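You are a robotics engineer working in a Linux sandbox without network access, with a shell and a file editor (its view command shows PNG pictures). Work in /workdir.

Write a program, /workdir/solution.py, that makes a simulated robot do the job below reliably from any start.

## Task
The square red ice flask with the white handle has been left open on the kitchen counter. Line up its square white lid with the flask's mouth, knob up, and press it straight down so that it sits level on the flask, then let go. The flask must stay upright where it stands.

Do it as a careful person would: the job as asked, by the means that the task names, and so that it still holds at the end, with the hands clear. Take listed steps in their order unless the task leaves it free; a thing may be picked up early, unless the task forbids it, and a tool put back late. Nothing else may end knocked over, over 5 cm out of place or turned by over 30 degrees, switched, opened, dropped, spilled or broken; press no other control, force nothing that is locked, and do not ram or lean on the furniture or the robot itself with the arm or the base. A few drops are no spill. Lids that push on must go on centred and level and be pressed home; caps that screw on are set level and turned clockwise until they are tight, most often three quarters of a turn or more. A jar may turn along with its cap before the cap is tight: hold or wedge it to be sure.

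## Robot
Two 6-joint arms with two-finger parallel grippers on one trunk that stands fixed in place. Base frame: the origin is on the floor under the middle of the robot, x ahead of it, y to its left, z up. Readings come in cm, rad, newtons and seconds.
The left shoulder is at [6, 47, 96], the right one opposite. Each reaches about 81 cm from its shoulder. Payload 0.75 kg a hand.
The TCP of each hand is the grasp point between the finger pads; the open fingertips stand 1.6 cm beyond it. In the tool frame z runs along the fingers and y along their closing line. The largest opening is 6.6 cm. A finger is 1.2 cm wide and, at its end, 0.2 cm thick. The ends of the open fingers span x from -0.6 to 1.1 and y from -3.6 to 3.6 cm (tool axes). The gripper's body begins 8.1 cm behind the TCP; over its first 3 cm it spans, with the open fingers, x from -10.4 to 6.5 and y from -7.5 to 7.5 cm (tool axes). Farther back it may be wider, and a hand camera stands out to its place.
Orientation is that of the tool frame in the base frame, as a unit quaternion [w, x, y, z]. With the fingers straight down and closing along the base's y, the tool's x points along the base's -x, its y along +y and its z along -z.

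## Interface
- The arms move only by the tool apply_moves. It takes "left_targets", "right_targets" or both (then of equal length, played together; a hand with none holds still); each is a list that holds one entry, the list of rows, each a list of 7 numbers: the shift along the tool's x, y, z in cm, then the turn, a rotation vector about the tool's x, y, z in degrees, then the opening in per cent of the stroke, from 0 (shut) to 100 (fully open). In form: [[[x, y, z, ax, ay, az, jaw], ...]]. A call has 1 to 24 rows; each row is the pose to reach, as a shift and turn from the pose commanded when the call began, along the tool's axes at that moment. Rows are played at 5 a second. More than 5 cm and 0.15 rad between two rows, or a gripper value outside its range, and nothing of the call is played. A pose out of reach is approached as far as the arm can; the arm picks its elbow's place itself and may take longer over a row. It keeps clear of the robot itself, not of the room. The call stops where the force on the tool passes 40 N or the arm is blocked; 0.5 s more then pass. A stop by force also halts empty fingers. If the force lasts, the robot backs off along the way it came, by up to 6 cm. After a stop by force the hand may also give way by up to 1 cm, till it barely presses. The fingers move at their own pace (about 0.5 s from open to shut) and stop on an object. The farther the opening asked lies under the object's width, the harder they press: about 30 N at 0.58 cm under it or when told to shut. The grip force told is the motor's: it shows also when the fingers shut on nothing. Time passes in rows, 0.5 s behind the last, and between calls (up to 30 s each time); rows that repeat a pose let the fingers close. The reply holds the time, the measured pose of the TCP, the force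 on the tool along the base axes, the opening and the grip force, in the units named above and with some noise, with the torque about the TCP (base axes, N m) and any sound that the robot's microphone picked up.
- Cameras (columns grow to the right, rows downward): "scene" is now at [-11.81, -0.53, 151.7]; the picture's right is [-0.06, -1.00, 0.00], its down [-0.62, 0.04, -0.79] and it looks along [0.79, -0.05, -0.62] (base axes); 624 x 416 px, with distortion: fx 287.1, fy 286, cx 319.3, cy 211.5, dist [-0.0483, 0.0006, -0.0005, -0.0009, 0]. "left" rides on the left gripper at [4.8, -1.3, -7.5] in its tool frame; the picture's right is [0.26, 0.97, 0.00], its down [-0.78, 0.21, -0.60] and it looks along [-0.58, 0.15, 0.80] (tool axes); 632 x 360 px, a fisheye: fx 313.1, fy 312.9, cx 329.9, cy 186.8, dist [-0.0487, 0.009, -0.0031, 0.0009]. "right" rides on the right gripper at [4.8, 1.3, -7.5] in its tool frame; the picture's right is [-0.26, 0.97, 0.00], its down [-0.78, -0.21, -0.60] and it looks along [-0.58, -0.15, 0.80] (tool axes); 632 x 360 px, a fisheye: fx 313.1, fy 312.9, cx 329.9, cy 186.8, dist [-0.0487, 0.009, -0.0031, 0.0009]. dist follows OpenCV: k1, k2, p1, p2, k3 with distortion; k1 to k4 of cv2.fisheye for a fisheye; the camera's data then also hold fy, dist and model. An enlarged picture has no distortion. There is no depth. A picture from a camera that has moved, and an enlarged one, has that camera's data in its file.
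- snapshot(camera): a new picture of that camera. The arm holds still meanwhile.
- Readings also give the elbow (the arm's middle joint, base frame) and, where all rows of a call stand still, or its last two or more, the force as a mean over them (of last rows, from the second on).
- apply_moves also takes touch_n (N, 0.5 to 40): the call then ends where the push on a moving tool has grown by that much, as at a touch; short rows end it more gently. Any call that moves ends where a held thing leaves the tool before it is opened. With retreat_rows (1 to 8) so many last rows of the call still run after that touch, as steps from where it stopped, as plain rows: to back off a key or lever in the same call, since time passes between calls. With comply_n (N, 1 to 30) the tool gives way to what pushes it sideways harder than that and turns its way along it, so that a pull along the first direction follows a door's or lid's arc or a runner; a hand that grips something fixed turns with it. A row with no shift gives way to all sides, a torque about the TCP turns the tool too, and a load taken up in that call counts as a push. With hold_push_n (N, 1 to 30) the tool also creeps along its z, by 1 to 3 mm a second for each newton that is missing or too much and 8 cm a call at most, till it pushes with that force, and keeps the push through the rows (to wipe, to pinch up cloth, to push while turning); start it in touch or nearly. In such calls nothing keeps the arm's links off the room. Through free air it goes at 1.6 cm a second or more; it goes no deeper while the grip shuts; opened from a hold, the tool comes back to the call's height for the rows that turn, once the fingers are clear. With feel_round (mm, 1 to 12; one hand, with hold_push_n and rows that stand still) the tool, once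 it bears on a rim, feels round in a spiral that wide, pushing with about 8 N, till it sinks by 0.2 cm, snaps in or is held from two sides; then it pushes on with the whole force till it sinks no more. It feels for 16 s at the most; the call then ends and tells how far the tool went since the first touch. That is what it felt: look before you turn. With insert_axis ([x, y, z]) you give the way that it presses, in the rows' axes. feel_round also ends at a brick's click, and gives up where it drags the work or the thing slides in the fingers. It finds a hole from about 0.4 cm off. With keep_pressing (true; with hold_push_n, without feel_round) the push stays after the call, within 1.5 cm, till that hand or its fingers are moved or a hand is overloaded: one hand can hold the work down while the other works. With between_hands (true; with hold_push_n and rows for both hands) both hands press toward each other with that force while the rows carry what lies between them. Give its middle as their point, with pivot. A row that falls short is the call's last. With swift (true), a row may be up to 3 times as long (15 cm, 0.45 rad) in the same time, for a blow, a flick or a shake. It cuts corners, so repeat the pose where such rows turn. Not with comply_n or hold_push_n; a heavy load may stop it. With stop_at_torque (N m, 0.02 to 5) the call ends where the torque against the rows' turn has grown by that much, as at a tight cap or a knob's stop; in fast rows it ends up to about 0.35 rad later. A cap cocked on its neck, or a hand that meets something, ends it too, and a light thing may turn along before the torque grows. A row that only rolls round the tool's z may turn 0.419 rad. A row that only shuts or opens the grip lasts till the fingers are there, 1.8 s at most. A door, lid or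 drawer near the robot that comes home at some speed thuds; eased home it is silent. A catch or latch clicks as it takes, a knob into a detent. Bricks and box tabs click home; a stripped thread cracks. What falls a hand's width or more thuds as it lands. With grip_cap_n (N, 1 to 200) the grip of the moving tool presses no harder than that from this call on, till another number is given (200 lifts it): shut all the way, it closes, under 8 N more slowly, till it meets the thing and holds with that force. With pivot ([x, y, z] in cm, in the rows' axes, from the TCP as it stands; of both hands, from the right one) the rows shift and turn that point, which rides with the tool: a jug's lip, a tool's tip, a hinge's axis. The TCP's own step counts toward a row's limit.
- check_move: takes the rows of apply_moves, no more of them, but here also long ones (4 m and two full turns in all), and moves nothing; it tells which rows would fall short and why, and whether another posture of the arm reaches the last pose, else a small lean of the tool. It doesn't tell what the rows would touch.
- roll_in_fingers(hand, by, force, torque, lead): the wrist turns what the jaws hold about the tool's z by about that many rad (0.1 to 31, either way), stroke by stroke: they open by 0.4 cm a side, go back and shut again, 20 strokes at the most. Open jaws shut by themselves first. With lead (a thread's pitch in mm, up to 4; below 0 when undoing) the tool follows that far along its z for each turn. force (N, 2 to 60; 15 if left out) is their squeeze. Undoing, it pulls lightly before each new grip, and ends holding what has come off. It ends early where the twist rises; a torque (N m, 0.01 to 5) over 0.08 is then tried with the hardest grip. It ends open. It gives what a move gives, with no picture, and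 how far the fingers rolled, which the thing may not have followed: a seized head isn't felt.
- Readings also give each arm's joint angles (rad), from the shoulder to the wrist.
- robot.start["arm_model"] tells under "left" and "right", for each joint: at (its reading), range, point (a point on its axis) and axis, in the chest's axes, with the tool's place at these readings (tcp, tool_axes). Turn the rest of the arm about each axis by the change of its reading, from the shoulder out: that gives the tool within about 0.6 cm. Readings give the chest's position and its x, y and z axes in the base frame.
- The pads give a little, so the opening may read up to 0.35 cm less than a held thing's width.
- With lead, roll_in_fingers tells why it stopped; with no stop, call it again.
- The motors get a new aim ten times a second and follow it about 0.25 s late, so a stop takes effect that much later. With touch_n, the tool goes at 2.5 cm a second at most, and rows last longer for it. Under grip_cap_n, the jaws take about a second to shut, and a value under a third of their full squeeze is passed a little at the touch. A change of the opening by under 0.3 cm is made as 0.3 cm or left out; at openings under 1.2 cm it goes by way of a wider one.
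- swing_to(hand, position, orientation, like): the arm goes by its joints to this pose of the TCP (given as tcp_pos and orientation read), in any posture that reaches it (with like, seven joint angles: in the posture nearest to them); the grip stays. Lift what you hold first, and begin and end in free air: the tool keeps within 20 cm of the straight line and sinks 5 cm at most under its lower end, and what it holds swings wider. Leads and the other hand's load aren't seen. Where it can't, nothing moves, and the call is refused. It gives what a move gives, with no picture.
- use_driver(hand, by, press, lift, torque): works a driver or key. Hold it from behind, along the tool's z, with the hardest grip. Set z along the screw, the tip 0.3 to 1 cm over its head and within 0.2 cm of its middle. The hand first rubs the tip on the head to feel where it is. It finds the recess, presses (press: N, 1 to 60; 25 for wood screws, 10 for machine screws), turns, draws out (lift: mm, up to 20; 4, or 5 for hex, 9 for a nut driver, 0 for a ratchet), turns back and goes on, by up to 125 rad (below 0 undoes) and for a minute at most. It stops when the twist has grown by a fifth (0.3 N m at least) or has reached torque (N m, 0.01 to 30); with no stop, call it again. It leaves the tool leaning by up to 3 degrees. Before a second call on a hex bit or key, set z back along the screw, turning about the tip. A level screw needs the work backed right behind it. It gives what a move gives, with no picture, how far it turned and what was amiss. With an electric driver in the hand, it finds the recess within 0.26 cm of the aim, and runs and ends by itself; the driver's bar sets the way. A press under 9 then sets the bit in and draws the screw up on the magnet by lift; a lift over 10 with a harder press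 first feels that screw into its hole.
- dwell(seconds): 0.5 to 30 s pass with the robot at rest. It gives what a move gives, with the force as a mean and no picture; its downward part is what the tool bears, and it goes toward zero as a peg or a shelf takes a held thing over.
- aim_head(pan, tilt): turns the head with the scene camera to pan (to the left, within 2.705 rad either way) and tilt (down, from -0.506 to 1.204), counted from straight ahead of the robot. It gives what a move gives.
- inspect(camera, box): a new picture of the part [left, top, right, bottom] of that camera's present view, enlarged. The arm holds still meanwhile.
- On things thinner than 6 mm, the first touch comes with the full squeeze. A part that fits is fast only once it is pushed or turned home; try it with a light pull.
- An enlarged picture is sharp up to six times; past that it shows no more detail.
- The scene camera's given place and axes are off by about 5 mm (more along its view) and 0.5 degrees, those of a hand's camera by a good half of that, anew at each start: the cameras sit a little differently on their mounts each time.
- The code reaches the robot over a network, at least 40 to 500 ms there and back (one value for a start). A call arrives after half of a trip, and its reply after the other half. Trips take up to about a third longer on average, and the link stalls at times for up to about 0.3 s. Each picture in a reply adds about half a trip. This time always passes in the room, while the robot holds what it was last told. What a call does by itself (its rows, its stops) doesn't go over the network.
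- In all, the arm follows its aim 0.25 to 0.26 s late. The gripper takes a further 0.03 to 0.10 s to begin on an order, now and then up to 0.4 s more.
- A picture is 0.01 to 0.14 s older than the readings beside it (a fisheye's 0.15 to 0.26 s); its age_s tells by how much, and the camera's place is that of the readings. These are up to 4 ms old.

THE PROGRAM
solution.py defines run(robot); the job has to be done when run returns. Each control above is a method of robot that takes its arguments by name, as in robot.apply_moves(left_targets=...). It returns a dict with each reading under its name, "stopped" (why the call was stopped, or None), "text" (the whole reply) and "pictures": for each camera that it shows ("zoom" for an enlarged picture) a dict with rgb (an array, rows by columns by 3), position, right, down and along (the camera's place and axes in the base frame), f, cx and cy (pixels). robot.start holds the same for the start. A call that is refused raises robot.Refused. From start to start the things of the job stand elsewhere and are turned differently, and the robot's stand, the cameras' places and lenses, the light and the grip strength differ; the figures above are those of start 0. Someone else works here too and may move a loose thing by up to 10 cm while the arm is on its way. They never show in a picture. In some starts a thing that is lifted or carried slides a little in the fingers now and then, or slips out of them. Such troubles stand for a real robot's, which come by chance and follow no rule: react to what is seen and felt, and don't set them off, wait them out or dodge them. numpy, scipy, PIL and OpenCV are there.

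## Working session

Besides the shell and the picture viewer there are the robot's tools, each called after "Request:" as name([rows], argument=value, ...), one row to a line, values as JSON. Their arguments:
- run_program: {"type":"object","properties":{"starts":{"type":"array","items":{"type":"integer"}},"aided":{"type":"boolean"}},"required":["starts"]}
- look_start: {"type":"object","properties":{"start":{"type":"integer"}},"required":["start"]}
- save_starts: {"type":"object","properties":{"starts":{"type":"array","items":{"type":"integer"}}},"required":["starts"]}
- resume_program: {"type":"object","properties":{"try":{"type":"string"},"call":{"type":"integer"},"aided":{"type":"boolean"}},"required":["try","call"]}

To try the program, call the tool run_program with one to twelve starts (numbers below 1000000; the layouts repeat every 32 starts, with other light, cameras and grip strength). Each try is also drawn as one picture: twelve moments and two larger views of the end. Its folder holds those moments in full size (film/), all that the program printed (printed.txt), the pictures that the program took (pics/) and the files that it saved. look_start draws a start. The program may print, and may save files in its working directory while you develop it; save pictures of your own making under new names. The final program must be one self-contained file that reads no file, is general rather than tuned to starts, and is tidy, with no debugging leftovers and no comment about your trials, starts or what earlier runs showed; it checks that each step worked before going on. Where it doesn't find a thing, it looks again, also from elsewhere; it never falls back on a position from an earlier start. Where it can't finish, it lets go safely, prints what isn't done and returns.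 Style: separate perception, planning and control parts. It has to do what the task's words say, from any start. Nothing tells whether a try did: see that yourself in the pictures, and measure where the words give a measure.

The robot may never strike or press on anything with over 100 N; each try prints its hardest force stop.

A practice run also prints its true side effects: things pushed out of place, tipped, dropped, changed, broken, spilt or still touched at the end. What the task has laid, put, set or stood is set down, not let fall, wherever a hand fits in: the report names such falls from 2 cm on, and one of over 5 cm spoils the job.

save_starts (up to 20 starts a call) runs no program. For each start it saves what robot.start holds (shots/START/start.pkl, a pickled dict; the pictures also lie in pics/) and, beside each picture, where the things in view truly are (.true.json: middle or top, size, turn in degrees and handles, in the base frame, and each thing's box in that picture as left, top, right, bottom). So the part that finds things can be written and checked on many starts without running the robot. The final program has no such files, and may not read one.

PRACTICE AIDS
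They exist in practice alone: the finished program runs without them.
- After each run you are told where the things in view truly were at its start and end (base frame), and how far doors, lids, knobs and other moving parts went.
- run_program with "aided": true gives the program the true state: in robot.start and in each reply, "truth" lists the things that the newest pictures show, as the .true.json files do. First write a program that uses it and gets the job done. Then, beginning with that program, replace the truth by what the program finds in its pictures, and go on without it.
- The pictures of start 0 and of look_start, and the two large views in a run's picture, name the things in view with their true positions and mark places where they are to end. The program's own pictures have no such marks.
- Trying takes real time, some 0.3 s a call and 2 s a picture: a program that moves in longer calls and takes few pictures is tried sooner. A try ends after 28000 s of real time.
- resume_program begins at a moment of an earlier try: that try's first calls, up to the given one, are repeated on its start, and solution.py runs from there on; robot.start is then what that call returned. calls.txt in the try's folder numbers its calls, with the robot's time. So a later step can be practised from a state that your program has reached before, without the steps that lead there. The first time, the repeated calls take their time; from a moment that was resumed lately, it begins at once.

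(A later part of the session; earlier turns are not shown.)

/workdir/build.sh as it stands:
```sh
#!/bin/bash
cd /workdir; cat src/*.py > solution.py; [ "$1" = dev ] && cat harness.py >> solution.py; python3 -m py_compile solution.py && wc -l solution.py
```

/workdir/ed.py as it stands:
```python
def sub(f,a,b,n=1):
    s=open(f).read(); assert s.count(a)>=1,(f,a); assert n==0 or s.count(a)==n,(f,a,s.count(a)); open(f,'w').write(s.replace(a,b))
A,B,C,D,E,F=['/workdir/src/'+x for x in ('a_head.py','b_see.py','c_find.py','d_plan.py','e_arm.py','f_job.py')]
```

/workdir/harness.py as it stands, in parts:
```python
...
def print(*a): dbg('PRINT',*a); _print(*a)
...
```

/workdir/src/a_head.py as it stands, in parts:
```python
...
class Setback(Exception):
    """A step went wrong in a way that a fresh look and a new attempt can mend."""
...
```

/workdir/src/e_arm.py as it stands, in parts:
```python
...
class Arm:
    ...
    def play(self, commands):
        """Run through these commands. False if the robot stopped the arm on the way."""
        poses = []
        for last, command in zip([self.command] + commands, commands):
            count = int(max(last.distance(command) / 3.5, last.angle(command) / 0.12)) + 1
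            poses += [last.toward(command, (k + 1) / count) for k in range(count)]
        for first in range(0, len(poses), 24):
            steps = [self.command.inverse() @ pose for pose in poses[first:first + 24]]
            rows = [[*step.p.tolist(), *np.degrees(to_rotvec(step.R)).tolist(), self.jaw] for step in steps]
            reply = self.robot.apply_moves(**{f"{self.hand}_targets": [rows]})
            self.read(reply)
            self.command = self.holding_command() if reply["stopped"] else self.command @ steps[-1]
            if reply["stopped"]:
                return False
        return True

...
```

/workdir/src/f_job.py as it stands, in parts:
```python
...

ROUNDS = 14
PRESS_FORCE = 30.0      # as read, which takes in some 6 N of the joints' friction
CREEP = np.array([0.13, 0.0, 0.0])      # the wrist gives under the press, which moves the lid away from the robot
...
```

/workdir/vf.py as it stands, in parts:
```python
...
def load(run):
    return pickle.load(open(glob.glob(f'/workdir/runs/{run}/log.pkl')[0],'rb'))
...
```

Request:
run_program(starts=[2010,1027,2011,2012,2013,2014,2015,2016,2017,2018,2019,2020])

```text
start 2010: the program ran to its end; ended at 132 s after 82 calls; force stops 0; side effects: none; picture: runs/020_start2010/film.png
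truly, at the start (base frame, cm): ice flask lid middle [58.6, 31.4, 87.2], turned -168.0 degrees; ice flask middle [59.0, -12.8, 92.5], turned -38.0 degrees
truly, at the end (base frame, cm): ice flask lid middle [58.8, -13.0, 102.3], turned 142.0 degrees; ice flask middle [59.0, -12.8, 92.5], turned -38.0 degrees; peanut bowl middle [67.0, -62.0, 87.6], turned 0.0 degrees
truly, parts that move: rice dispenser lever slides from 0 (shut) to 30 (open) mm: -0 at the start, -0 to -0 on the way, -0 at the end; chopstick drawer slides from 0 (shut) to 360 (open) mm: 0 at the start, 0 to 0 on the way, 0 at the end; cook button slides from 0 (shut) to 3 (open) mm: -0 at the start, -0 to -0 on the way, -0 at the end; spoon drawer slides from 0 (shut) to 360 (open) mm: 0 at the start, 0 to 0 on the way, 0 at the end; unlock button slides from 0 (shut) to 3 (open) mm: -0 at the start, -0 to -0 on the way, -0 at the end; dispense button slides from 0 (shut) to 3 (open) mm: -0 at the start, -0 to -0 on the way, -0 at the end; reboil button slides from 0 (shut) to 3 (open) mm: -0 at the start, -0 to -0 on the way, -0 at the end; blender dial turns from 0 (shut) to 120 (open) degrees: 0 at the start, 0 to 0 on the way, 0 at the end
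The lid is pressed onto the flask.

start 1027: the program ran to its end; ended at 126 s after 80 calls; force stops 1, the hardest at 40 N; side effects: none; picture: runs/020_start1027/film.png
truly, at the start (base frame, cm): ice flask lid middle [64.1, 17.4, 87.2], turned 99.0 degrees; ice flask middle [61.2, -2.5, 92.5], turned 61.0 degrees
truly, at the end (base frame, cm): ice flask lid middle [61.6, -2.6, 102.3], turned 62.0 degrees; ice flask middle [61.2, -2.5, 92.5], turned 61.0 degrees; peanut bowl middle [67.0, -57.0, 87.6], turned 0.0 degrees
truly, parts that move: rice dispenser lever slides from 0 (shut) to 30 (open) mm: -0 at the start, -0 to -0 on the way, -0 at the end; unlock button slides from 0 (shut) to 3 (open) mm: -0 at the start, -0 to -0 on the way, -0 at the end; dispense button slides from 0 (shut) to 3 (open) mm: -0 at the start, -0 to -0 on the way, -0 at the end; reboil button slides from 0 (shut) to 3 (open) mm: -0 at the start, -0 to -0 on the way, -0 at the end; spoon drawer slides from 0 (shut) to 360 (open) mm: 0 at the start, 0 to 0 on the way, 0 at the end; chopstick drawer slides from 0 (shut) to 360 (open) mm: 0 at the start, 0 to 0 on the way, 0 at the end; blender dial turns from 0 (shut) to 120 (open) degrees: 0 at the start, 0 to 0 on the way, 0 at the end
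The lid is pressed onto the flask.

start 2011: the program ran to its end; ended at 342 s after 212 calls; force stops 0; side effects: none; picture: runs/020_start2011/film.png
truly, at the start (base frame, cm): ice flask lid middle [56.0, 12.9, 87.2], turned 109.0 degrees; ice flask middle [62.1, -8.2, 92.5], turned 82.0 degrees
truly, at the end (base frame, cm): ice flask lid middle [62.6, -8.3, 102.3], turned 82.0 degrees; ice flask middle [62.1, -8.2, 92.5], turned 82.0 degrees; peanut bowl middle [67.0, -67.0, 87.6], turned 0.0 degrees
truly, parts that move: spoon drawer slides from 0 (shut) to 360 (open) mm: 0 at the start, 0 to 0 on the way, 0 at the end; chopstick drawer slides from 0 (shut) to 360 (open) mm: 0 at the start, 0 to 0 on the way, 0 at the end; rice dispenser lever slides from 0 (shut) to 30 (open) mm: -0 at the start, -0 to -0 on the way, -0 at the end; unlock button slides from 0 (shut) to 3 (open) mm: -0 at the start, -0 to -0 on the way, -0 at the end; dispense button slides from 0 (shut) to 3 (open) mm: -0 at the start, -0 to -0 on the way, -0 at the end; reboil button slides from 0 (shut) to 3 (open) mm: -0 at the start, -0 to -0 on the way, -0 at the end; blender dial turns from 0 (shut) to 120 (open) degrees: 0 at the start, 0 to 0 on the way, 0 at the end
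Starting afresh: the lid isn't where it was.
Starting afresh: the lid has slipped out of the fingers.
Starting afresh: the lid has slipped out of the fingers.
Starting afresh: the lid has slipped out of the fingers.
Starting afresh: the lid has slipped out of the fingers.
The lid is pressed onto the flask.

start 2012: the program ran to its end; ended at 246 s after 167 calls; force stops 1, the hardest at 40 N; side effects: none; picture: runs/020_start2012/film.png
truly, at the start (base frame, cm): ice flask lid middle [64.3, 11.3, 87.2], turned 88.0 degrees; ice flask middle [63.8, -15.5, 92.5], turned 123.0 degrees
truly, at the end (base frame, cm): ice flask lid middle [64.2, -15.2, 102.3], turned 34.0 degrees; ice flask middle [63.8, -15.5, 92.5], turned 123.0 degrees; peanut bowl middle [67.0, -67.0, 87.6], turned 0.0 degrees
truly, parts that move: rice dispenser lever slides from 0 (shut) to 30 (open) mm: -0 at the start, -0 to -0 on the way, -0 at the end; chopstick drawer slides from 0 (shut) to 360 (open) mm: 0 at the start, 0 to 0 on the way, 0 at the end; unlock button slides from 0 (shut) to 3 (open) mm: -0 at the start, -0 to -0 on the way, -0 at the end; spoon drawer slides from 0 (shut) to 360 (open) mm: 0 at the start, 0 to 0 on the way, 0 at the end; dispense button slides from 0 (shut) to 3 (open) mm: -0 at the start, -0 to -0 on the way, -0 at the end; reboil button slides from 0 (shut) to 3 (open) mm: -0 at the start, -0 to -0 on the way, -0 at the end; blender dial turns from 0 (shut) to 120 (open) degrees: 0 at the start, 0 to 0 on the way, 0 at the end; blender paddle turns from 0 (shut) to 360 (open) degrees: 0 at the start, 0 to 0 on the way, 0 at the end
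Starting afresh: the lid isn't where it was.
Starting afresh: the lid has slipped out of the fingers.
The lid is pressed onto the flask.

start 2013: the program ran to its end; ended at 182 s after 108 calls; force stops 1, the hardest at 40 N; side effects: none; picture: runs/020_start2013/film.png
truly, at the start (base frame, cm): ice flask lid middle [59.3, 27.0, 87.2], turned -160.0 degrees; ice flask middle [65.9, -15.6, 92.5], turned 11.0 degrees
truly, at the end (base frame, cm): ice flask lid middle [66.0, -15.9, 102.3], turned -169.0 degrees; ice flask middle [65.9, -15.6, 92.5], turned 11.0 degrees; peanut bowl middle [67.0, -67.0, 87.6], turned 0.0 degrees
truly, parts that move: rice dispenser lever slides from 0 (shut) to 30 (open) mm: -0 at the start, -0 to -0 on the way, -0 at the end; chopstick drawer slides from 0 (shut) to 360 (open) mm: 0 at the start, 0 to 0 on the way, 0 at the end; cook button slides from 0 (shut) to 3 (open) mm: -0 at the start, -0 to -0 on the way, -0 at the end; spoon drawer slides from 0 (shut) to 360 (open) mm: 0 at the start, 0 to 0 on the way, 0 at the end; unlock button slides from 0 (shut) to 3 (open) mm: -0 at the start, -0 to -0 on the way, -0 at the end; dispense button slides from 0 (shut) to 3 (open) mm: -0 at the start, -0 to -0 on the way, -0 at the end; reboil button slides from 0 (shut) to 3 (open) mm: -0 at the start, -0 to -0 on the way, -0 at the end; blender dial turns from 0 (shut) to 120 (open) degrees: 0 at the start, 0 to 0 on the way, 0 at the end
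Starting afresh: the lid has slipped out of the fingers.
The lid is pressed onto the flask.

start 2014: the program ran to its end; ended at 202 s after 134 calls; force stops 1, the hardest at 40 N; side effects: none; picture: runs/020_start2014/film.png
truly, at the start (base frame, cm): ice flask lid middle [59.4, 17.0, 87.2], turned 111.0 degrees; ice flask middle [57.4, -11.4, 92.5], turned 101.0 degrees
truly, at the end (base frame, cm): ice flask lid middle [57.8, -11.3, 102.3], turned 102.0 degrees; ice flask middle [57.4, -11.4, 92.5], turned 101.0 degrees; peanut bowl middle [67.0, -62.0, 87.6], turned 0.0 degrees
truly, parts that move: rice dispenser lever slides from 0 (shut) to 30 (open) mm: -0 at the start, -0 to -0 on the way, -0 at the end; chopstick drawer slides from 0 (shut) to 360 (open) mm: 0 at the start, 0 to 0 on the way, 0 at the end; spoon drawer slides from 0 (shut) to 360 (open) mm: 0 at the start, 0 to 0 on the way, 0 at the end; unlock button slides from 0 (shut) to 3 (open) mm: -0 at the start, -0 to -0 on the way, -0 at the end; dispense button slides from 0 (shut) to 3 (open) mm: -0 at the start, -0 to -0 on the way, -0 at the end; reboil button slides from 0 (shut) to 3 (open) mm: -0 at the start, -0 to -0 on the way, -0 at the end; blender dial turns from 0 (shut) to 120 (open) degrees: 0 at the start, 0 to 0 on the way, 0 at the end
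Starting afresh: the lid isn't where it was.
The lid is pressed onto the flask.

start 2015: the program ran to its end; ended at 123 s after 81 calls; force stops 0; side effects: none; picture: runs/020_start2015/film.png
truly, at the start (base frame, cm): ice flask lid middle [60.8, 19.9, 87.2], turned 173.0 degrees; ice flask middle [63.5, -6.0, 92.5], turned -110.0 degrees
truly, at the end (base frame, cm): ice flask lid middle [62.9, -5.9, 102.3], turned 160.0 degrees; ice flask middle [63.5, -6.0, 92.5], turned -110.0 degrees; peanut bowl middle [67.0, -57.0, 87.6], turned 0.0 degrees
truly, parts that move: rice dispenser lever slides from 0 (shut) to 30 (open) mm: -0 at the start, -0 to -0 on the way, -0 at the end; spoon drawer slides from 0 (shut) to 360 (open) mm: 0 at the start, 0 to 0 on the way, 0 at the end; chopstick drawer slides from 0 (shut) to 360 (open) mm: 0 at the start, 0 to 0 on the way, 0 at the end; unlock button slides from 0 (shut) to 3 (open) mm: -0 at the start, -0 to -0 on the way, -0 at the end; dispense button slides from 0 (shut) to 3 (open) mm: -0 at the start, -0 to -0 on the way, -0 at the end; reboil button slides from 0 (shut) to 3 (open) mm: -0 at the start, -0 to -0 on the way, -0 at the end; blender dial turns from 0 (shut) to 120 (open) degrees: 0 at the start, 0 to 0 on the way, 0 at the end; blender paddle turns from 0 (shut) to 360 (open) degrees: 0 at the start, 0 to 0 on the way, 0 at the end
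The lid is pressed onto the flask.

start 2016: the program ran to its end; ended at 192 s after 113 calls; force stops 0; side effects: none; picture: runs/020_start2016/film.png
truly, at the start (base frame, cm): ice flask lid middle [62.1, 13.5, 87.2], turned 151.0 degrees; ice flask middle [66.3, -14.8, 92.5], turned -13.0 degrees
truly, at the end (base frame, cm): ice flask lid middle [66.2, -15.3, 102.3], turned 166.0 degrees; ice flask middle [66.3, -14.8, 92.5], turned -13.0 degrees; peanut bowl middle [72.0, -67.0, 87.6], turned 0.0 degrees
truly, parts that move: rice dispenser lever slides from 0 (shut) to 30 (open) mm: -0 at the start, -0 to -0 on the way, -0 at the end; chopstick drawer slides from 0 (shut) to 360 (open) mm: 0 at the start, 0 to 0 on the way, 0 at the end; spoon drawer slides from 0 (shut) to 360 (open) mm: 0 at the start, 0 to 0 on the way, 0 at the end; unlock button slides from 0 (shut) to 3 (open) mm: -0 at the start, -0 to -0 on the way, -0 at the end; dispense button slides from 0 (shut) to 3 (open) mm: -0 at the start, -0 to -0 on the way, -0 at the end; reboil button slides from 0 (shut) to 3 (open) mm: -0 at the start, -0 to -0 on the way, -0 at the end; blender dial turns from 0 (shut) to 120 (open) degrees: 0 at the start, 0 to 0 on the way, 0 at the end; blender paddle turns from 0 (shut) to 360 (open) degrees: 0 at the start, 0 to 0 on the way, 0 at the end
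Starting afresh: the lid has slipped out of the fingers.
The lid is pressed onto the flask.

start 2017: the program ran to its end; ended at 126 s after 82 calls; force stops 0; side effects: none; picture: runs/020_start2017/film.png
truly, at the start (base frame, cm): ice flask lid middle [59.3, 10.0, 87.2], turned 82.0 degrees; ice flask middle [60.7, -13.6, 92.5], turned 16.0 degrees
truly, at the end (base frame, cm): ice flask lid middle [60.5, -13.9, 102.3], turned 106.0 degrees; ice flask middle [60.7, -13.6, 92.5], turned 16.0 degrees; peanut bowl middle [67.0, -67.0, 87.6], turned 0.0 degrees
truly, parts that move: rice dispenser lever slides from 0 (shut) to 30 (open) mm: -0 at the start, -0 to -0 on the way, -0 at the end; chopstick drawer slides from 0 (shut) to 360 (open) mm: 0 at the start, 0 to 0 on the way, 0 at the end; spoon drawer slides from 0 (shut) to 360 (open) mm: 0 at the start, 0 to 0 on the way, 0 at the end; unlock button slides from 0 (shut) to 3 (open) mm: -0 at the start, -0 to -0 on the way, -0 at the end; dispense button slides from 0 (shut) to 3 (open) mm: -0 at the start, -0 to -0 on the way, -0 at the end; reboil button slides from 0 (shut) to 3 (open) mm: -0 at the start, -0 to -0 on the way, -0 at the end; blender dial turns from 0 (shut) to 120 (open) degrees: 0 at the start, 0 to 0 on the way, 0 at the end
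The lid is pressed onto the flask.

start 2018: the program ran to its end; ended at 372 s after 219 calls; force stops 0; side effects: none; picture: runs/020_start2018/film.png
truly, at the start (base frame, cm): ice flask lid middle [57.3, 16.2, 87.2], turned -10.0 degrees; ice flask middle [58.2, -11.8, 92.5], turned 13.0 degrees
truly, at the end (base frame, cm): ice flask lid middle [58.3, -12.2, 102.3], turned 13.0 degrees; ice flask middle [58.2, -11.8, 92.5], turned 13.0 degrees; peanut bowl middle [67.0, -62.0, 87.6], turned 0.0 degrees
truly, parts that move: rice dispenser lever slides from 0 (shut) to 30 (open) mm: -0 at the start, -0 to -0 on the way, -0 at the end; chopstick drawer slides from 0 (shut) to 360 (open) mm: 0 at the start, 0 to 0 on the way, 0 at the end; spoon drawer slides from 0 (shut) to 360 (open) mm: 0 at the start, 0 to 0 on the way, 0 at the end; unlock button slides from 0 (shut) to 3 (open) mm: -0 at the start, -0 to -0 on the way, -0 at the end; dispense button slides from 0 (shut) to 3 (open) mm: -0 at the start, -0 to -0 on the way, -0 at the end; reboil button slides from 0 (shut) to 3 (open) mm: -0 at the start, -0 to -0 on the way, -0 at the end; blender dial turns from 0 (shut) to 120 (open) degrees: 0 at the start, 0 to 0 on the way, 0 at the end
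Starting afresh: the lid has slipped out of the fingers.
Starting afresh: the lid has slipped out of the fingers.
Starting afresh: the lid has slipped out of the fingers.
Starting afresh: the lid has slipped out of the fingers.
Starting afresh: the lid has slipped out of the fingers.
The lid is pressed onto the flask.

start 2019: the program ran to its end; ended at 157 s after 94 calls; force stops 1, the hardest at 40 N; side effects: none; picture: runs/020_start2019/film.png
truly, at the start (base frame, cm): ice flask lid middle [64.1, 17.4, 87.2], turned 99.0 degrees; ice flask middle [61.2, -2.5, 92.5], turned 61.0 degrees
truly, at the end (base frame, cm): ice flask lid middle [61.5, -2.5, 102.3], turned 61.0 degrees; ice flask middle [61.2, -2.5, 92.5], turned 61.0 degrees; peanut bowl middle [67.0, -57.0, 87.6], turned 0.0 degrees
truly, parts that move: rice dispenser lever slides from 0 (shut) to 30 (open) mm: -0 at the start, -0 to -0 on the way, -0 at the end; spoon drawer slides from 0 (shut) to 360 (open) mm: 0 at the start, 0 to 0 on the way, 0 at the end; chopstick drawer slides from 0 (shut) to 360 (open) mm: 0 at the start, 0 to 0 on the way, 0 at the end; unlock button slides from 0 (shut) to 3 (open) mm: -0 at the start, -0 to -0 on the way, -0 at the end; dispense button slides from 0 (shut) to 3 (open) mm: -0 at the start, -0 to -0 on the way, -0 at the end; reboil button slides from 0 (shut) to 3 (open) mm: -0 at the start, -0 to -0 on the way, -0 at the end; cook button slides from 0 (shut) to 3 (open) mm: -0 at the start, -0 to -0 on the way, -0 at the end; blender dial turns from 0 (shut) to 120 (open) degrees: 0 at the start, 0 to 0 on the way, 0 at the end
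Starting afresh: the lid isn't where it was.
The lid is pressed onto the flask.

start 2020: the program ran to its end; ended at 121 s after 84 calls; force stops 0; side effects: none; picture: runs/020_start2020/film.png
truly, at the start (base frame, cm): ice flask lid middle [60.1, 15.0, 87.2], turned 172.0 degrees; ice flask middle [64.3, -6.9, 92.5], turned 59.0 degrees
truly, at the end (base frame, cm): ice flask lid middle [64.7, -7.2, 102.3], turned 149.0 degrees; ice flask middle [64.3, -6.9, 92.5], turned 59.0 degrees; peanut bowl middle [67.0, -62.0, 87.6], turned 0.0 degrees
truly, parts that move: rice dispenser lever slides from 0 (shut) to 30 (open) mm: -0 at the start, -0 to -0 on the way, -0 at the end; spoon drawer slides from 0 (shut) to 360 (open) mm: 0 at the start, 0 to 0 on the way, 0 at the end; chopstick drawer slides from 0 (shut) to 360 (open) mm: 0 at the start, 0 to 0 on the way, 0 at the end; unlock button slides from 0 (shut) to 3 (open) mm: -0 at the start, -0 to -0 on the way, -0 at the end; dispense button slides from 0 (shut) to 3 (open) mm: -0 at the start, -0 to -0 on the way, -0 at the end; reboil button slides from 0 (shut) to 3 (open) mm: -0 at the start, -0 to -0 on the way, -0 at the end; blender dial turns from 0 (shut) to 120 (open) degrees: 0 at the start, 0 to 0 on the way, 0 at the end; blender paddle turns from 0 (shut) to 360 (open) degrees: 0 at the start, 0 to 0 on the way, 0 at the end
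The lid is pressed onto the flask.
```

```bash
cd /workdir && python3 rep.py 020; python3 tslip.py 020 | cut -c1-150; python3 tcreep.py 020
```

```text
020_start1027  seen [' [0.17 0.52 0.35]'] | sup hand 0.81 held 0.88 lying 0.92 flask 0.97 | ['left -5 28R', 'right 47 25C'] press 12:17 20:25 24:-0! stops 1 [] t 124.2 calls 80
020_start2010  seen [' [0.16 0.17 0.46]'] | sup hand 0.94 held 0.95 lying 0.85 flask 0.97 | ['left 14 40c', 'right 25 28C'] press 12:14 20:22 27:28 stops 0 [] t 129.8 calls 82
020_start2011  seen [' [0.11 0.49 0.32]'] | sup hand 0.89 held 0.97 lying 0.93 flask 0.93 | ['left 4 40c', 'left -28 45c', 'right 35 28C', 'right 35 28C', 'right 31 25C', 'right 30 25C', 'right 30 25C'] press 12:19 20:25 24:27 27:33 stops 4 [" the lid isn't where it was.", ' the lid has slipped out of ', ' the lid has slipped out of ', ' the lid has slipped out of ', ' the lid has slipped out of '] t 341.9 calls 212
020_start2012  seen [' [0.2  0.67 0.23]'] | sup hand 0.85 held 0.87 lying 0.91 flask 0.96 | ['left -26 40c', 'left -26 40c', 'right 31 35C', 'right 30 35C', 'right 10 35C'] press 12:19 20:28 22:29 12:18 20:27 22:-0! stops 2 [" the lid isn't where it was.", ' the lid has slipped out of '] t 244.3 calls 167
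020_start2013  seen [' [0.09 0.08 0.36]'] | sup hand 0.95 held 0.79 lying 0.92 flask 0.94 | ['left -50 40c', 'right 21 31C', 'right 29 31C'] press 12:17 20:27 22:-1! stops 2 [' the lid has slipped out of '] t 180.2 calls 108
020_start2014  seen [' [0.09 0.06 0.43]'] | sup hand 0.66 held 0.86 lying 0.91 flask 0.93 | ['left -59 40c', 'right 27 22C', 'left -22 40c', 'right 27 22C'] press 12:12 20:22 27:27 29:0.! stops 1 [" the lid isn't where it was."] t 200.9 calls 134
020_start2015  seen [' [0.19 0.07 0.42]'] | sup hand 0.93 held 0.92 lying 0.88 flask 0.97 | ['left -12 45c', 'right 40 25C'] press 12:17 20:25 24:30 stops 0 [] t 121.8 calls 81
020_start2016  seen [' [0.13 0.59 0.3 ]'] | sup hand 0.97 held 0.81 lying 0.85 flask 0.97 | ['left -52 40c', 'left -49 40c', 'right 25 28C'] press 12:21 20:30 stops 1 [' the lid has slipped out of '] t 189.3 calls 113
020_start2017  seen [' [0.23 0.05 0.23]'] | sup hand 0.96 held 0.78 lying 0.89 flask 0.91 | ['left -48 45c', 'right 28 31C'] press 12:18 20:24 25:33 stops 0 [] t 124.3 calls 82
020_start2018  seen [' [0.08 0.53 0.79]'] | sup hand 0.89 held 0.94 lying 0.84 flask 0.93 | ['left -58 45c', 'left -62 45c', 'right 31 31C', 'right 31 31C', 'right 31 31C', 'right 26 31C', 'right 26 31C'] press 12:17 20:23 26:30 stops 5 [' the lid has slipped out of ', ' the lid has slipped out of ', ' the lid has slipped out of ', ' the lid has slipped out of ', ' the lid has slipped out of '] t 370.4 calls 219
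020_start2019  seen [' [0.23 0.11 0.44]'] | sup hand 0.74 held 0.83 lying 0.87 flask 0.97 | ['left -6 31R', 'left 3 31R', 'right 44 28C'] press 12:17 20:24 25:0.! stops 1 [" the lid isn't where it was."] t 154.9 calls 94
020_start2020  seen [' [0.13 0.11 0.16]'] | sup hand 0.93 held 0.84 lying 0.89 flask 0.97 | ['left 8 40c', 'right 27 28C'] press 12:19 20:27 22:31 stops 0 [] t 119.6 calls 84
020_start2011 moves 1 dt 6 from [-8.5 17.4 -0.1] at [-8.6 17.  10.9] d 19.1 -> [-8.1 17.4 -0.1]  0.4  ['oves stopped in row 6 (right hand): the held t
020_start2011 moves 1 dt 6 from [-8.1 17.4 -0.1] at [-8.4 16.9  9.5] d 18.9 -> [-7.5 17.1 -0. ]  0.4  ['moves stopped in row 7 (right hand): the held 
020_start2011 moves 1 dt 6 from [-7.5 17.1 -0. ] at [-8.  16.9  9.2] d 18.7 -> [-7.1 16.9 -0. ]  0.4  ['moves stopped in row 6 (right hand): the held 
020_start2011 moves 0 dt 4 from [-7.1 16.9 -0. ] at [-7.2 16.5  2.1] d 18.0 -> [-7.2 16.7  0. ]  0.4  ['moves stopped in row 5 (right hand): the held 
020_start2012 moves 1 dt 7 from [-7.6 19.7 -0. ] at [-7.4 18.5  9.5] d 19.9 -> [-7.2 19.   0. ]  0.1  ['oves stopped in row 7 (right hand): the held t
020_start2013 moves 1 dt 7 from [-9.4 15.8 -0.1] at [-9.7 15.7 10.7] d 18.5 -> [-9.6 16.1 -0. ]  0.3  ['oves stopped in row 6 (right hand): the held t
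020_start2016 moves 0 dt 5 from [-4.  28.8  0. ] at [-4.1 28.9  2.5] d 29.2 -> [-4.3 28.5  0. ]  0.3  ['oves stopped in row 4 (left hand): the held th
020_start2018 moves 1 dt 6 from [-1.1 28.4 -0.2] at [-0.9 28.8  0.5] d 28.8 -> [-1.  28.7 -0.2]  0.9  ['oves stopped in row 1 (left hand): the held th
020_start2018 moves 1 dt 7 from [-3.2 20.7 -0.1] at [-3.1 19.9  8.6] d 20.2 -> [-2.7 20.6 -0.2]  0.8  ['oves stopped in row 5 (right hand): the held t
020_start2018 moves 1 dt 7 from [-2.7 20.6 -0.2] at [-2.8 19.8  9. ] d 20.0 -> [-2.8 20.6 -0.2]  0.8  ['moves stopped in row 5 (right hand): the held 
020_start2018 moves 1 dt 6 from [-2.8 20.6 -0.2] at [-3.  19.8 10.3] d 20.0 -> [-2.8 19.6 -0.1]  0.8  ['moves stopped in row 7 (right hand): the held 
020_start2018 moves 1 dt 6 from [-2.8 19.6 -0.1] at [-2.9 19.4  9.1] d 19.6 -> [-3.3 19.3 -0.1]  0.8  ['moves stopped in row 5 (right hand): the held 
12 12
020_start1027 r touch [-0.05  0.12] tool [ 0.2  -0.08] end [0.15 0.08] rel head 7 pitch 25
020_start2010 r touch [-0.13  0.01] tool [ 0.19 -0.19] end [0.06 0.04] rel head -21 pitch 28
020_start2011 r touch [-0.05 -0.09] tool [0.02 0.01] end [ 0.03 -0.1 ] rel head 2 pitch 25
020_start2012 r touch [-0.25  0.3 ] tool [0.12 0.05] end [-0.23  0.28] rel head -21 pitch 35
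020_start2012 r touch [ 0.   -0.06] tool [ 0.25 -0.01] end [ 0.2  -0.03] rel head -19 pitch 35
020_start2013 r touch [-0.13  0.05] tool [0.1  0.12] end [0.08 0.06] rel head 0 pitch 31
020_start2014 r touch [-0.07 -0.03] tool [ 0.01 -0.07] end [ 0.04 -0.06] rel head -23 pitch 22
020_start2015 r touch [-0.23  0.03] tool [ 0.02 -0.01] end [-0.15  0.1 ] rel head -21 pitch 25
020_start2016 r touch [-0.   -0.02] tool [0.03 0.16] end [-0.   -0.13] rel head -8 pitch 28
020_start2017 r touch [-0.22  0.11] tool [ 0.02 -0.05] end [-0.16  0.17] rel head 2 pitch 31
020_start2018 r touch [-0.02  0.06] tool [ 0.08 -0.04] end [ 0.06 -0.06] rel head -18 pitch 31
020_start2019 r touch [-0.07  0.08] tool [ 0.2  -0.11] end [0.21 0.11] rel head 2 pitch 28
020_start2020 r touch [-0.18 -0.02] tool [ 0.11 -0.04] end [ 0.06 -0.13] rel head -3 pitch 28
[-0.11  0.04  0.1  -0.02  0.03  0.02 -9.34 28.62] [ 0.09  0.1   0.08  0.09  0.13  0.12 10.84  3.75]
```

```bash
cd /workdir && grep -nE -A9 "^  grip 0" runs/020_start2018/dbg.txt | sed -E 's/ +/ /g' | cut -c1-230 | grep -v calib
```

```text
15: grip 0.0 #17 t31 l p[55.83 15.78 88.91] wr 48.1 F[5.1, -1.2, 3.3] gap 2.62
16- move #18 t33 l p[55.55 16. 91.09] wr 48.3 F[-2.8, 0.6, -9.1] gap 2.74 miss [-0.11 0.07 -0.47] [0.2 0.4 0.2]
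17- fit lid pic 18 sup 1.00 vis 38 [55.84 16.02 84.51] yaw -10.4 tilt 0.9 d [ 0.35 0.08 -2.2 ]
19- fit flask pic 19 sup 0.96 vis 76 [ 56.84 -12.7 84.67] yaw 12.9 tilt 0.6 d [-0. -0. 0.]
20- !! call 21 apply_moves stopped in row 1 (left hand): the held thing left the tool; the commanded pose is now the measured one []
21- raised in move Setback('the lid has slipped out of the fingers')
22-PRINT Starting afresh: the lid has slipped out of the fingers.
23- bear -4.0 #22 t37 l p[55.94 16.07 89.12] wr 48.3 F[0.0, 0.0, 2.8] gap 0.00 True push 2.8
24- grip 52.0 #23 t39 l p[55.93 16.15 89.02] wr 48.3 F[-4.2, 1.7, 1.1] gap 3.38
--
45: grip 0.0 #42 t77 l p[55.84 16.12 88.86] wr 48.6 F[-4.8, 2.5, 3.8] gap 2.62
46- move #43 t78 l p[55.54 16.23 90.72] wr 48.9 F[-2.1, -0.2, -10.8] gap 2.62 miss [-0.24 0.02 -0.85] [ 0.2 0.9 -0.1]
47- fit lid pic 43 sup 1.00 vis 37 [55.96 16.19 86.32] yaw -10.4 tilt 0.7 d [ 0.42 0.04 -0.05]
49- fit flask pic 44 sup 0.96 vis 76 [ 56.83 -12.69 84.68] yaw 12.9 tilt 0.6 d [-0.01 -0. -0. ]
50- move #46 t81 l p[54.42 12.22 91.29] wr 48.1 F[16.4, -8.3, -5.1] gap 2.62 miss [-0.21 0.06 -0.4 ] [ 0.3 1.1 -0.1]
51- move #47 t84 l p[53.55 8.17 91.39] wr 50.1 F[-13.9, 15.6, -0.3] gap 2.62 miss [ 0.04 0.09 -0.4 ] [ 0.2 -0.1 -0.2]
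52- fit lid pic 47 sup 1.00 vis 26 [53.83 8.79 86.71] yaw 28.7 tilt 2.9 d [ 0.16 0.63 -0.31]
54- move #49 t86 l p[53.51 8.15 89.91] wr 49.4 F[3.2, -3.3, 5.5] gap 2.62 miss [-0.06 0.12 -0.43] [0.4 0.4 0.6]
--
86: grip 0.0 #78 t134 r p[53.43 8.16 88.8 ] wr 57.7 F[-13.6, -19.0, 5.3] gap 2.66
87- move #79 t136 r p[53.49 7.84 90.18] wr 57.8 F[-1.0, -2.1, -8.3] gap 2.66 miss [ 0.06 -0.02 -1.42] [-0.3 0.6 -0.1]
88- fit lid pic 79 sup 1.00 vis 29 [53.53 8.01 86.01] yaw 26.7 tilt 1.3 d [-0.12 0.39 0.02]
90- fit flask pic 80 sup 0.93 vis 47 [ 56.85 -12.7 84.67] yaw 13.1 tilt 0.6 d [-0. -0.01 -0.01]
91- !! call 82 apply_moves stopped in row 5 (right hand): the held thing left the tool; the commanded pose is now the measured one []
92- raised in move Setback('the lid has slipped out of the fingers')
93-PRINT Starting afresh: the lid has slipped out of the fingers.
94- bear -4.0 #83 t141 r p[53.78 7.23 97.27] wr 57.3 F[-4.8, -7.7, 0.9] gap 0.00 True push 2.6
95- grip 52.0 #84 t143 r p[53.79 7.23 97.26] wr 57.3 F[-3.8, -3.9, 2.0] gap 3.38
--
116: grip 0.0 #105 t182 r p[54.2 7.64 88.74] wr 57.8 F[-6.9, -6.5, 4.6] gap 2.66
117- move #106 t184 r p[54.01 7.7 90.45] wr 58.0 F[-1.4, -3.1, -8.1] gap 2.66 miss [ 0.11 -0.04 -1.14] [-0.6 0.1 -0. ]
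118- fit lid pic 106 sup 0.98 vis 28 [54.06 7.89 86.28] yaw 28.4 tilt 1.5 d [0.04 0.05 0. ]
120- fit flask pic 107 sup 0.93 vis 46 [ 56.85 -12.7 84.67] yaw 13.1 tilt 0.6 d [ 0. -0. -0.01]
121- !! call 109 apply_moves stopped in row 5 (right hand): the held thing left the tool; the commanded pose is now the measured one []
122- raised in move Setback('the lid has slipped out of the fingers')
123-PRINT Starting afresh: the lid has slipped out of the fingers.
124- bear -4.0 #110 t189 r p[54.02 7.07 97.67] wr 57.2 F[-4.1, -6.6, 1.1] gap 0.00 True push 2.5
125- grip 52.0 #111 t190 r p[54.03 7.07 97.68] wr 57.2 F[-10.3, -14.2, 0.3] gap 3.38
--
146: grip 0.0 #132 t230 r p[53.9 7.99 88.77] wr 57.7 F[-4.6, -7.4, 3.0] gap 2.66
147- move #133 t231 r p[53.83 7.79 90.22] wr 58.0 F[-1.4, -3.2, -9.1] gap 2.66 miss [ 0.02 -0.03 -1.37] [-0.8 0.4 0.3]
148- fit lid pic 133 sup 0.98 vis 28 [53.83 7.93 86.01] yaw 26.4 tilt 2.2 d [-0.14 0.32 -0.01]
150- fit flask pic 134 sup 0.93 vis 48 [ 56.85 -12.7 84.67] yaw 13.1 tilt 0.6 d [ 0. -0.01 -0.01]
151- !! call 136 apply_moves stopped in row 7 (right hand): the held thing left the tool; the commanded pose is now the measured one []
152- raised in move Setback('the lid has slipped out of the fingers')
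153-PRINT Starting afresh: the lid has slipped out of the fingers.
154- bear -4.0 #137 t236 r p[53.83 7.06 99.01] wr 57.0 F[-2.9, -6.0, 1.5] gap 0.00 True push 2.8
155- grip 52.0 #138 t238 r p[53.83 7.02 98.97] wr 57.0 F[-9.6, -14.0, -1.5] gap 3.38
--
177: grip 0.0 #160 t280 r p[53.8 6.97 88.72] wr 57.6 F[-12.3, -17.4, 3.4] gap 2.62
178- move #161 t281 r p[53.82 6.94 90.69] wr 57.8 F[1.2, 1.4, -8.2] gap 2.62 miss [ 0.03 0.18 -0.9 ] [-0.3 -0.2 0.3]
179- fit lid pic 161 sup 1.00 vis 26 [53.97 7.25 86.55] yaw 23.3 tilt 0.9 d [-0.1 0.45 -0. ]
181- fit flask pic 162 sup 0.94 vis 47 [ 56.85 -12.7 84.67] yaw 13.1 tilt 0.6 d [-0. -0. -0.01]
182- !! call 164 apply_moves stopped in row 5 (right hand): the held thing left the tool; the commanded pose is now the measured one []
183- raised in move Setback('the lid has slipped out of the fingers')
184-PRINT Starting afresh: the lid has slipped out of the fingers.
185- bear -4.0 #165 t286 r p[53.92 6.69 97.82] wr 57.2 F[4.9, 5.3, 1.9] gap 0.00 True push 0.6
186- grip 52.0 #166 t288 r p[53.88 6.74 97.77] wr 57.2 F[2.2, 4.9, 1.7] gap 3.38
--
207: grip 0.0 #187 t327 r p[53.41 6.68 88.87] wr 57.0 F[-3.6, -5.4, 2.6] gap 2.66
208- move #188 t329 r p[53.26 6.5 90.39] wr 57.2 F[0.4, -1.2, -9.0] gap 2.66 miss [-0.07 -0.04 -1.22] [-0.6 0.5 0.6]
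209- fit lid pic 188 sup 1.00 vis 28 [53.3 6.69 86.12] yaw 22.2 tilt 1.9 d [-0.05 0.3 -0.01]
211- fit flask pic 189 sup 0.93 vis 47 [ 56.85 -12.7 84.67] yaw 13.1 tilt 0.6 d [-0. -0.01 -0.01]
212- move #191 t333 r p[ 53.33 5.78 106.27] wr 56.8 F[0.5, -2.5, -8.6] gap 2.62 miss [-0.08 -0.13 -0.39] [-0.2 0.8 -0.6]
213- move #192 t336 r p[ 56.67 -12.79 107.27] wr 51.2 F[17.5, 14.1, 0.3] gap 2.62 miss [-0.06 -0.11 0.54] [ 0.1 -0.8 0.3]
214- fit lid pic 192 sup 0.98 vis 30 [ 57.76 -13. 102.52] yaw 8.7 tilt 1.3 d [ 0.91 -0.14 -0.49]
216- move #194 t338 r p[ 56.65 -12.68 104.95] wr 49.5 F[16.5, 15.3, 1.1] gap 2.62 miss [ 0.02 -0.14 -0.28] [-0.7 0.8 -0.3]
```

```bash
cd /workdir && cat > tgrip.py <<'EOF'
import sys,glob,pickle,numpy as np
for d in sorted(sum((glob.glob(f'/workdir/runs/{a}*') for a in sys.argv[1:]),[])):
    log,fits=pickle.load(open(d+'/log.pkl','rb'))
    out=[];prev={'left':100,'right':100}
    for n,k,r in log:
        if n!='apply_moves': continue
        h='left' if 'left_targets' in k else 'right'; j=k[h+'_targets'][0][-1][-1]
        if j==0 and prev[h]!=0: out.append('%s %.1fN %.2f'%(h[0],r[h+'_finger_force'],r[h+'_finger_gap']))
        if r['stopped'] and 'left the tool' in str(r['stopped']): out[-1]+=' SLIP(%.1f)'%r[h+'_finger_gap']
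        prev[h]=j
    print(d.split('/')[-1],' | '.join(out))
EOF
python3 tgrip.py 016 018 019 020
```

```text
016_start15 l 27.3N 2.66 | r 26.8N 2.66
016_start16 l 32.5N 2.66 | r 33.2N 2.60
016_start18 l 26.7N 2.42 | r 26.7N 2.66
016_start19 l 32.0N 2.64 | l 32.8N 2.64 | r 33.2N 2.58
016_start21 l 33.1N 2.65 | r 33.1N 2.65
016_start23 l 25.9N 2.66 | r 24.4N 2.66 SLIP(0.0) | l 26.4N 2.63 | r 25.5N 2.65
016_start24 l 23.1N 2.67 | l 22.1N 2.64 | r 23.2N 2.52
016_start25 l 30.0N 2.66 | r 30.1N 2.63
016_start26 l 33.6N 2.64 | r 32.9N 2.60
016_start27 l 25.1N 2.66 SLIP(0.0) | r 25.0N 2.64
016_start28 l 32.1N 2.65 | r 32.2N 2.60
016_start6 r 29.6N 2.65
018_start1000 l 33.0N 2.63 | r 33.0N 2.52 | r 32.7N 2.63
018_start1002 l 33.0N 2.62 | l 32.8N 2.62 | r 32.3N 2.55
018_start1004 l 33.4N 2.66 SLIP(0.0) | l 33.1N 2.66 | r 32.6N 2.56
018_start1008 
018_start1009 l 33.0N 2.66 | r 32.7N 2.59
018_start1014 l 22.2N 2.67 | l 22.1N 2.62 | r 22.1N 2.67
018_start1023 l 33.0N 2.66 | r 33.3N 2.65
018_start1027 l 22.1N 2.65 SLIP(0.0) | l 22.4N 2.67 SLIP(0.0) | l 21.7N 2.65 | r 21.9N 2.60 | r 22.0N 2.60 | r 22.2N 2.64
018_start1031 l 23.0N 2.64 | r 23.6N 2.58
018_start1033 l 32.9N 2.63 | r 32.8N 2.64
018_start1035 l 26.1N 2.50
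018_start1036 l 33.4N 2.50 | r 33.0N 2.64 SLIP(0.0) | r 33.2N 2.64 | r 32.3N 2.64
019_start1008 l 33.6N 2.62 | l 33.0N 2.57 | r 33.4N 2.53
019_start2000 l 28.1N 2.65 SLIP(0.0) | r 28.0N 2.65
019_start2001 l 25.1N 2.56 | r 25.0N 2.54
019_start2002 l 32.3N 2.66 | r 33.0N 2.66
019_start2003 l 22.3N 2.66 | r 22.2N 2.66
019_start2004 r 22.1N 2.67
019_start2005 l 32.9N 2.62 SLIP(0.0) | l 32.4N 2.62 | r 32.5N 2.65 SLIP(0.0) | r 33.4N 2.65 SLIP(0.0) | r 33.4N 2.65
019_start2006 l 31.9N 2.59 | l 32.5N 2.57 | r 31.8N 2.61
019_start2007 l 32.6N 2.65 | r 32.4N 2.56
019_start2008 l 32.3N 2.65 | r 32.3N 2.65
019_start2009 l 21.3N 2.60 | r 21.2N 2.66
019_start2010 l 32.3N 2.66 | r 32.2N 2.66 | r 31.7N 2.62 | r 31.7N 2.64 | r 32.3N 2.64 | r 31.3N 2.64
020_start1027 l 22.1N 2.67 | r 22.0N 2.58
020_start2010 l 31.8N 2.62 | r 32.0N 2.64
020_start2011 l 23.3N 2.67 | r 24.2N 2.64 SLIP(0.0) | r 25.1N 2.67 SLIP(0.0) | r 23.9N 2.67 SLIP(0.0) | r 24.4N 2.67 SLIP(0.0) | r 24.0N 2.65
020_start2012 l 25.5N 2.66 | r 24.7N 2.58 SLIP(0.0) | r 25.0N 2.58 | r 24.9N 2.39
020_start2013 l 32.9N 2.65 | r 33.2N 2.65 SLIP(0.0) | r 32.9N 2.60
020_start2014 l 33.0N 2.64 | l 33.1N 2.64 | r 32.6N 2.64
020_start2015 l 33.0N 2.65 | r 33.1N 2.65
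020_start2016 l 32.9N 2.64 SLIP(0.0) | l 32.7N 2.64 | r 32.6N 2.38
020_start2017 l 23.7N 2.67 | r 24.4N 2.65
020_start2018 l 28.9N 2.62 SLIP(0.0) | l 28.8N 2.62 | r 29.3N 2.66 SLIP(0.0) | r 29.1N 2.66 SLIP(0.0) | r 29.1N 2.66 SLIP(0.0) | r 28.7N 2.62 SLIP(0.0) | r 29.2N 2.66
020_start2019 l 32.7N 2.64 | r 32.9N 2.65
020_start2020 l 26.2N 2.66 | r 26.0N 2.66
```

```bash
cd /workdir && python3 - <<'EOF'
import pickle,glob
log,f=pickle.load(open(sorted(glob.glob('runs/018_start1009'))[0]+'/log.pkl','rb'))
tr=[r['truth'] for n,k,r in log if r.get('truth')]
for T in (tr[0],tr[-1]):
    for t in T:
        if t['name'].startswith('ice'): print(t)
EOF
ls runs/020_start2018 runs/020_start2018/film
```

```text
{'name': 'ice flask lid', 'centre': [64.2, 18.2, 87.2], 'size': [14.2, 14.2, 4.5], 'yaw': 173.0, 'tilt': 0, 'foot_top_z': [85.0, 89.5]}
{'name': 'ice flask', 'centre': [62.4, -1.9, 92.5], 'size': [16.0, 14.4, 15.0], 'yaw': -107.0, 'tilt': 0, 'foot_top_z': [85.0, 100.0]}
{'name': 'ice flask lid', 'centre': [62.3, -1.7, 102.3], 'size': [14.2, 14.2, 4.5], 'yaw': 163.0, 'tilt': 0, 'foot_top_z': [100.0, 104.5]}
{'name': 'ice flask', 'centre': [62.4, -1.9, 92.5], 'size': [16.0, 14.4, 15.0], 'yaw': -107.0, 'tilt': 0, 'foot_top_z': [85.0, 100.0]}
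runs/020_start2018:
calls.txt
dbg.txt
film
film.png
log.pkl
pics
printed.txt
solution.py

runs/020_start2018/film:
00_0s.png
01_16s.png
02_40s.png
03_68s.png
04_92s.png
05_111s.png
06_151s.png
07_178s.png
08_218s.png
09_270s.png
10_322s.png
11_372s.png
```

View /workdir/runs/020_start2018/film.png

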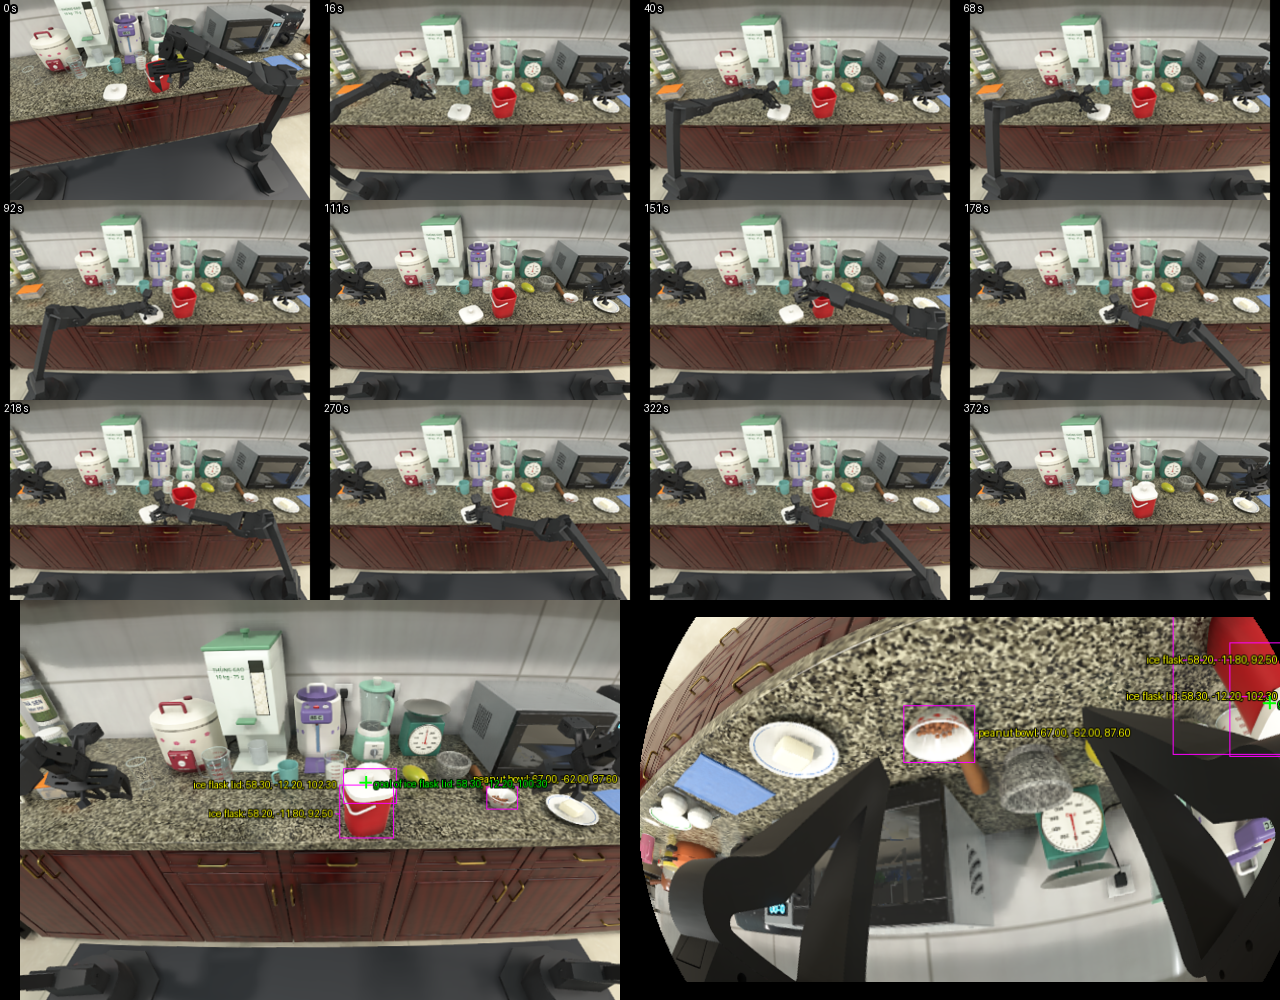

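```bash
cd /workdir && python3 - <<'EOF'
from ed import *
sub(F,'ROUNDS = 14\n','ROUNDS = 24\n')
sub(E,'''            reply = self.robot.apply_moves(**{f"{self.hand}_targets": [rows]})
''','''            try:
                reply = self.robot.apply_moves(**{f"{self.hand}_targets": [rows]})
            except self.robot.Refused as refusal:
                raise Setback(f"a move was refused ({refusal})") from refusal
''')
EOF
./build.sh dev; awk 'length>120' src/*.py
```

```text
1319 solution.py
```

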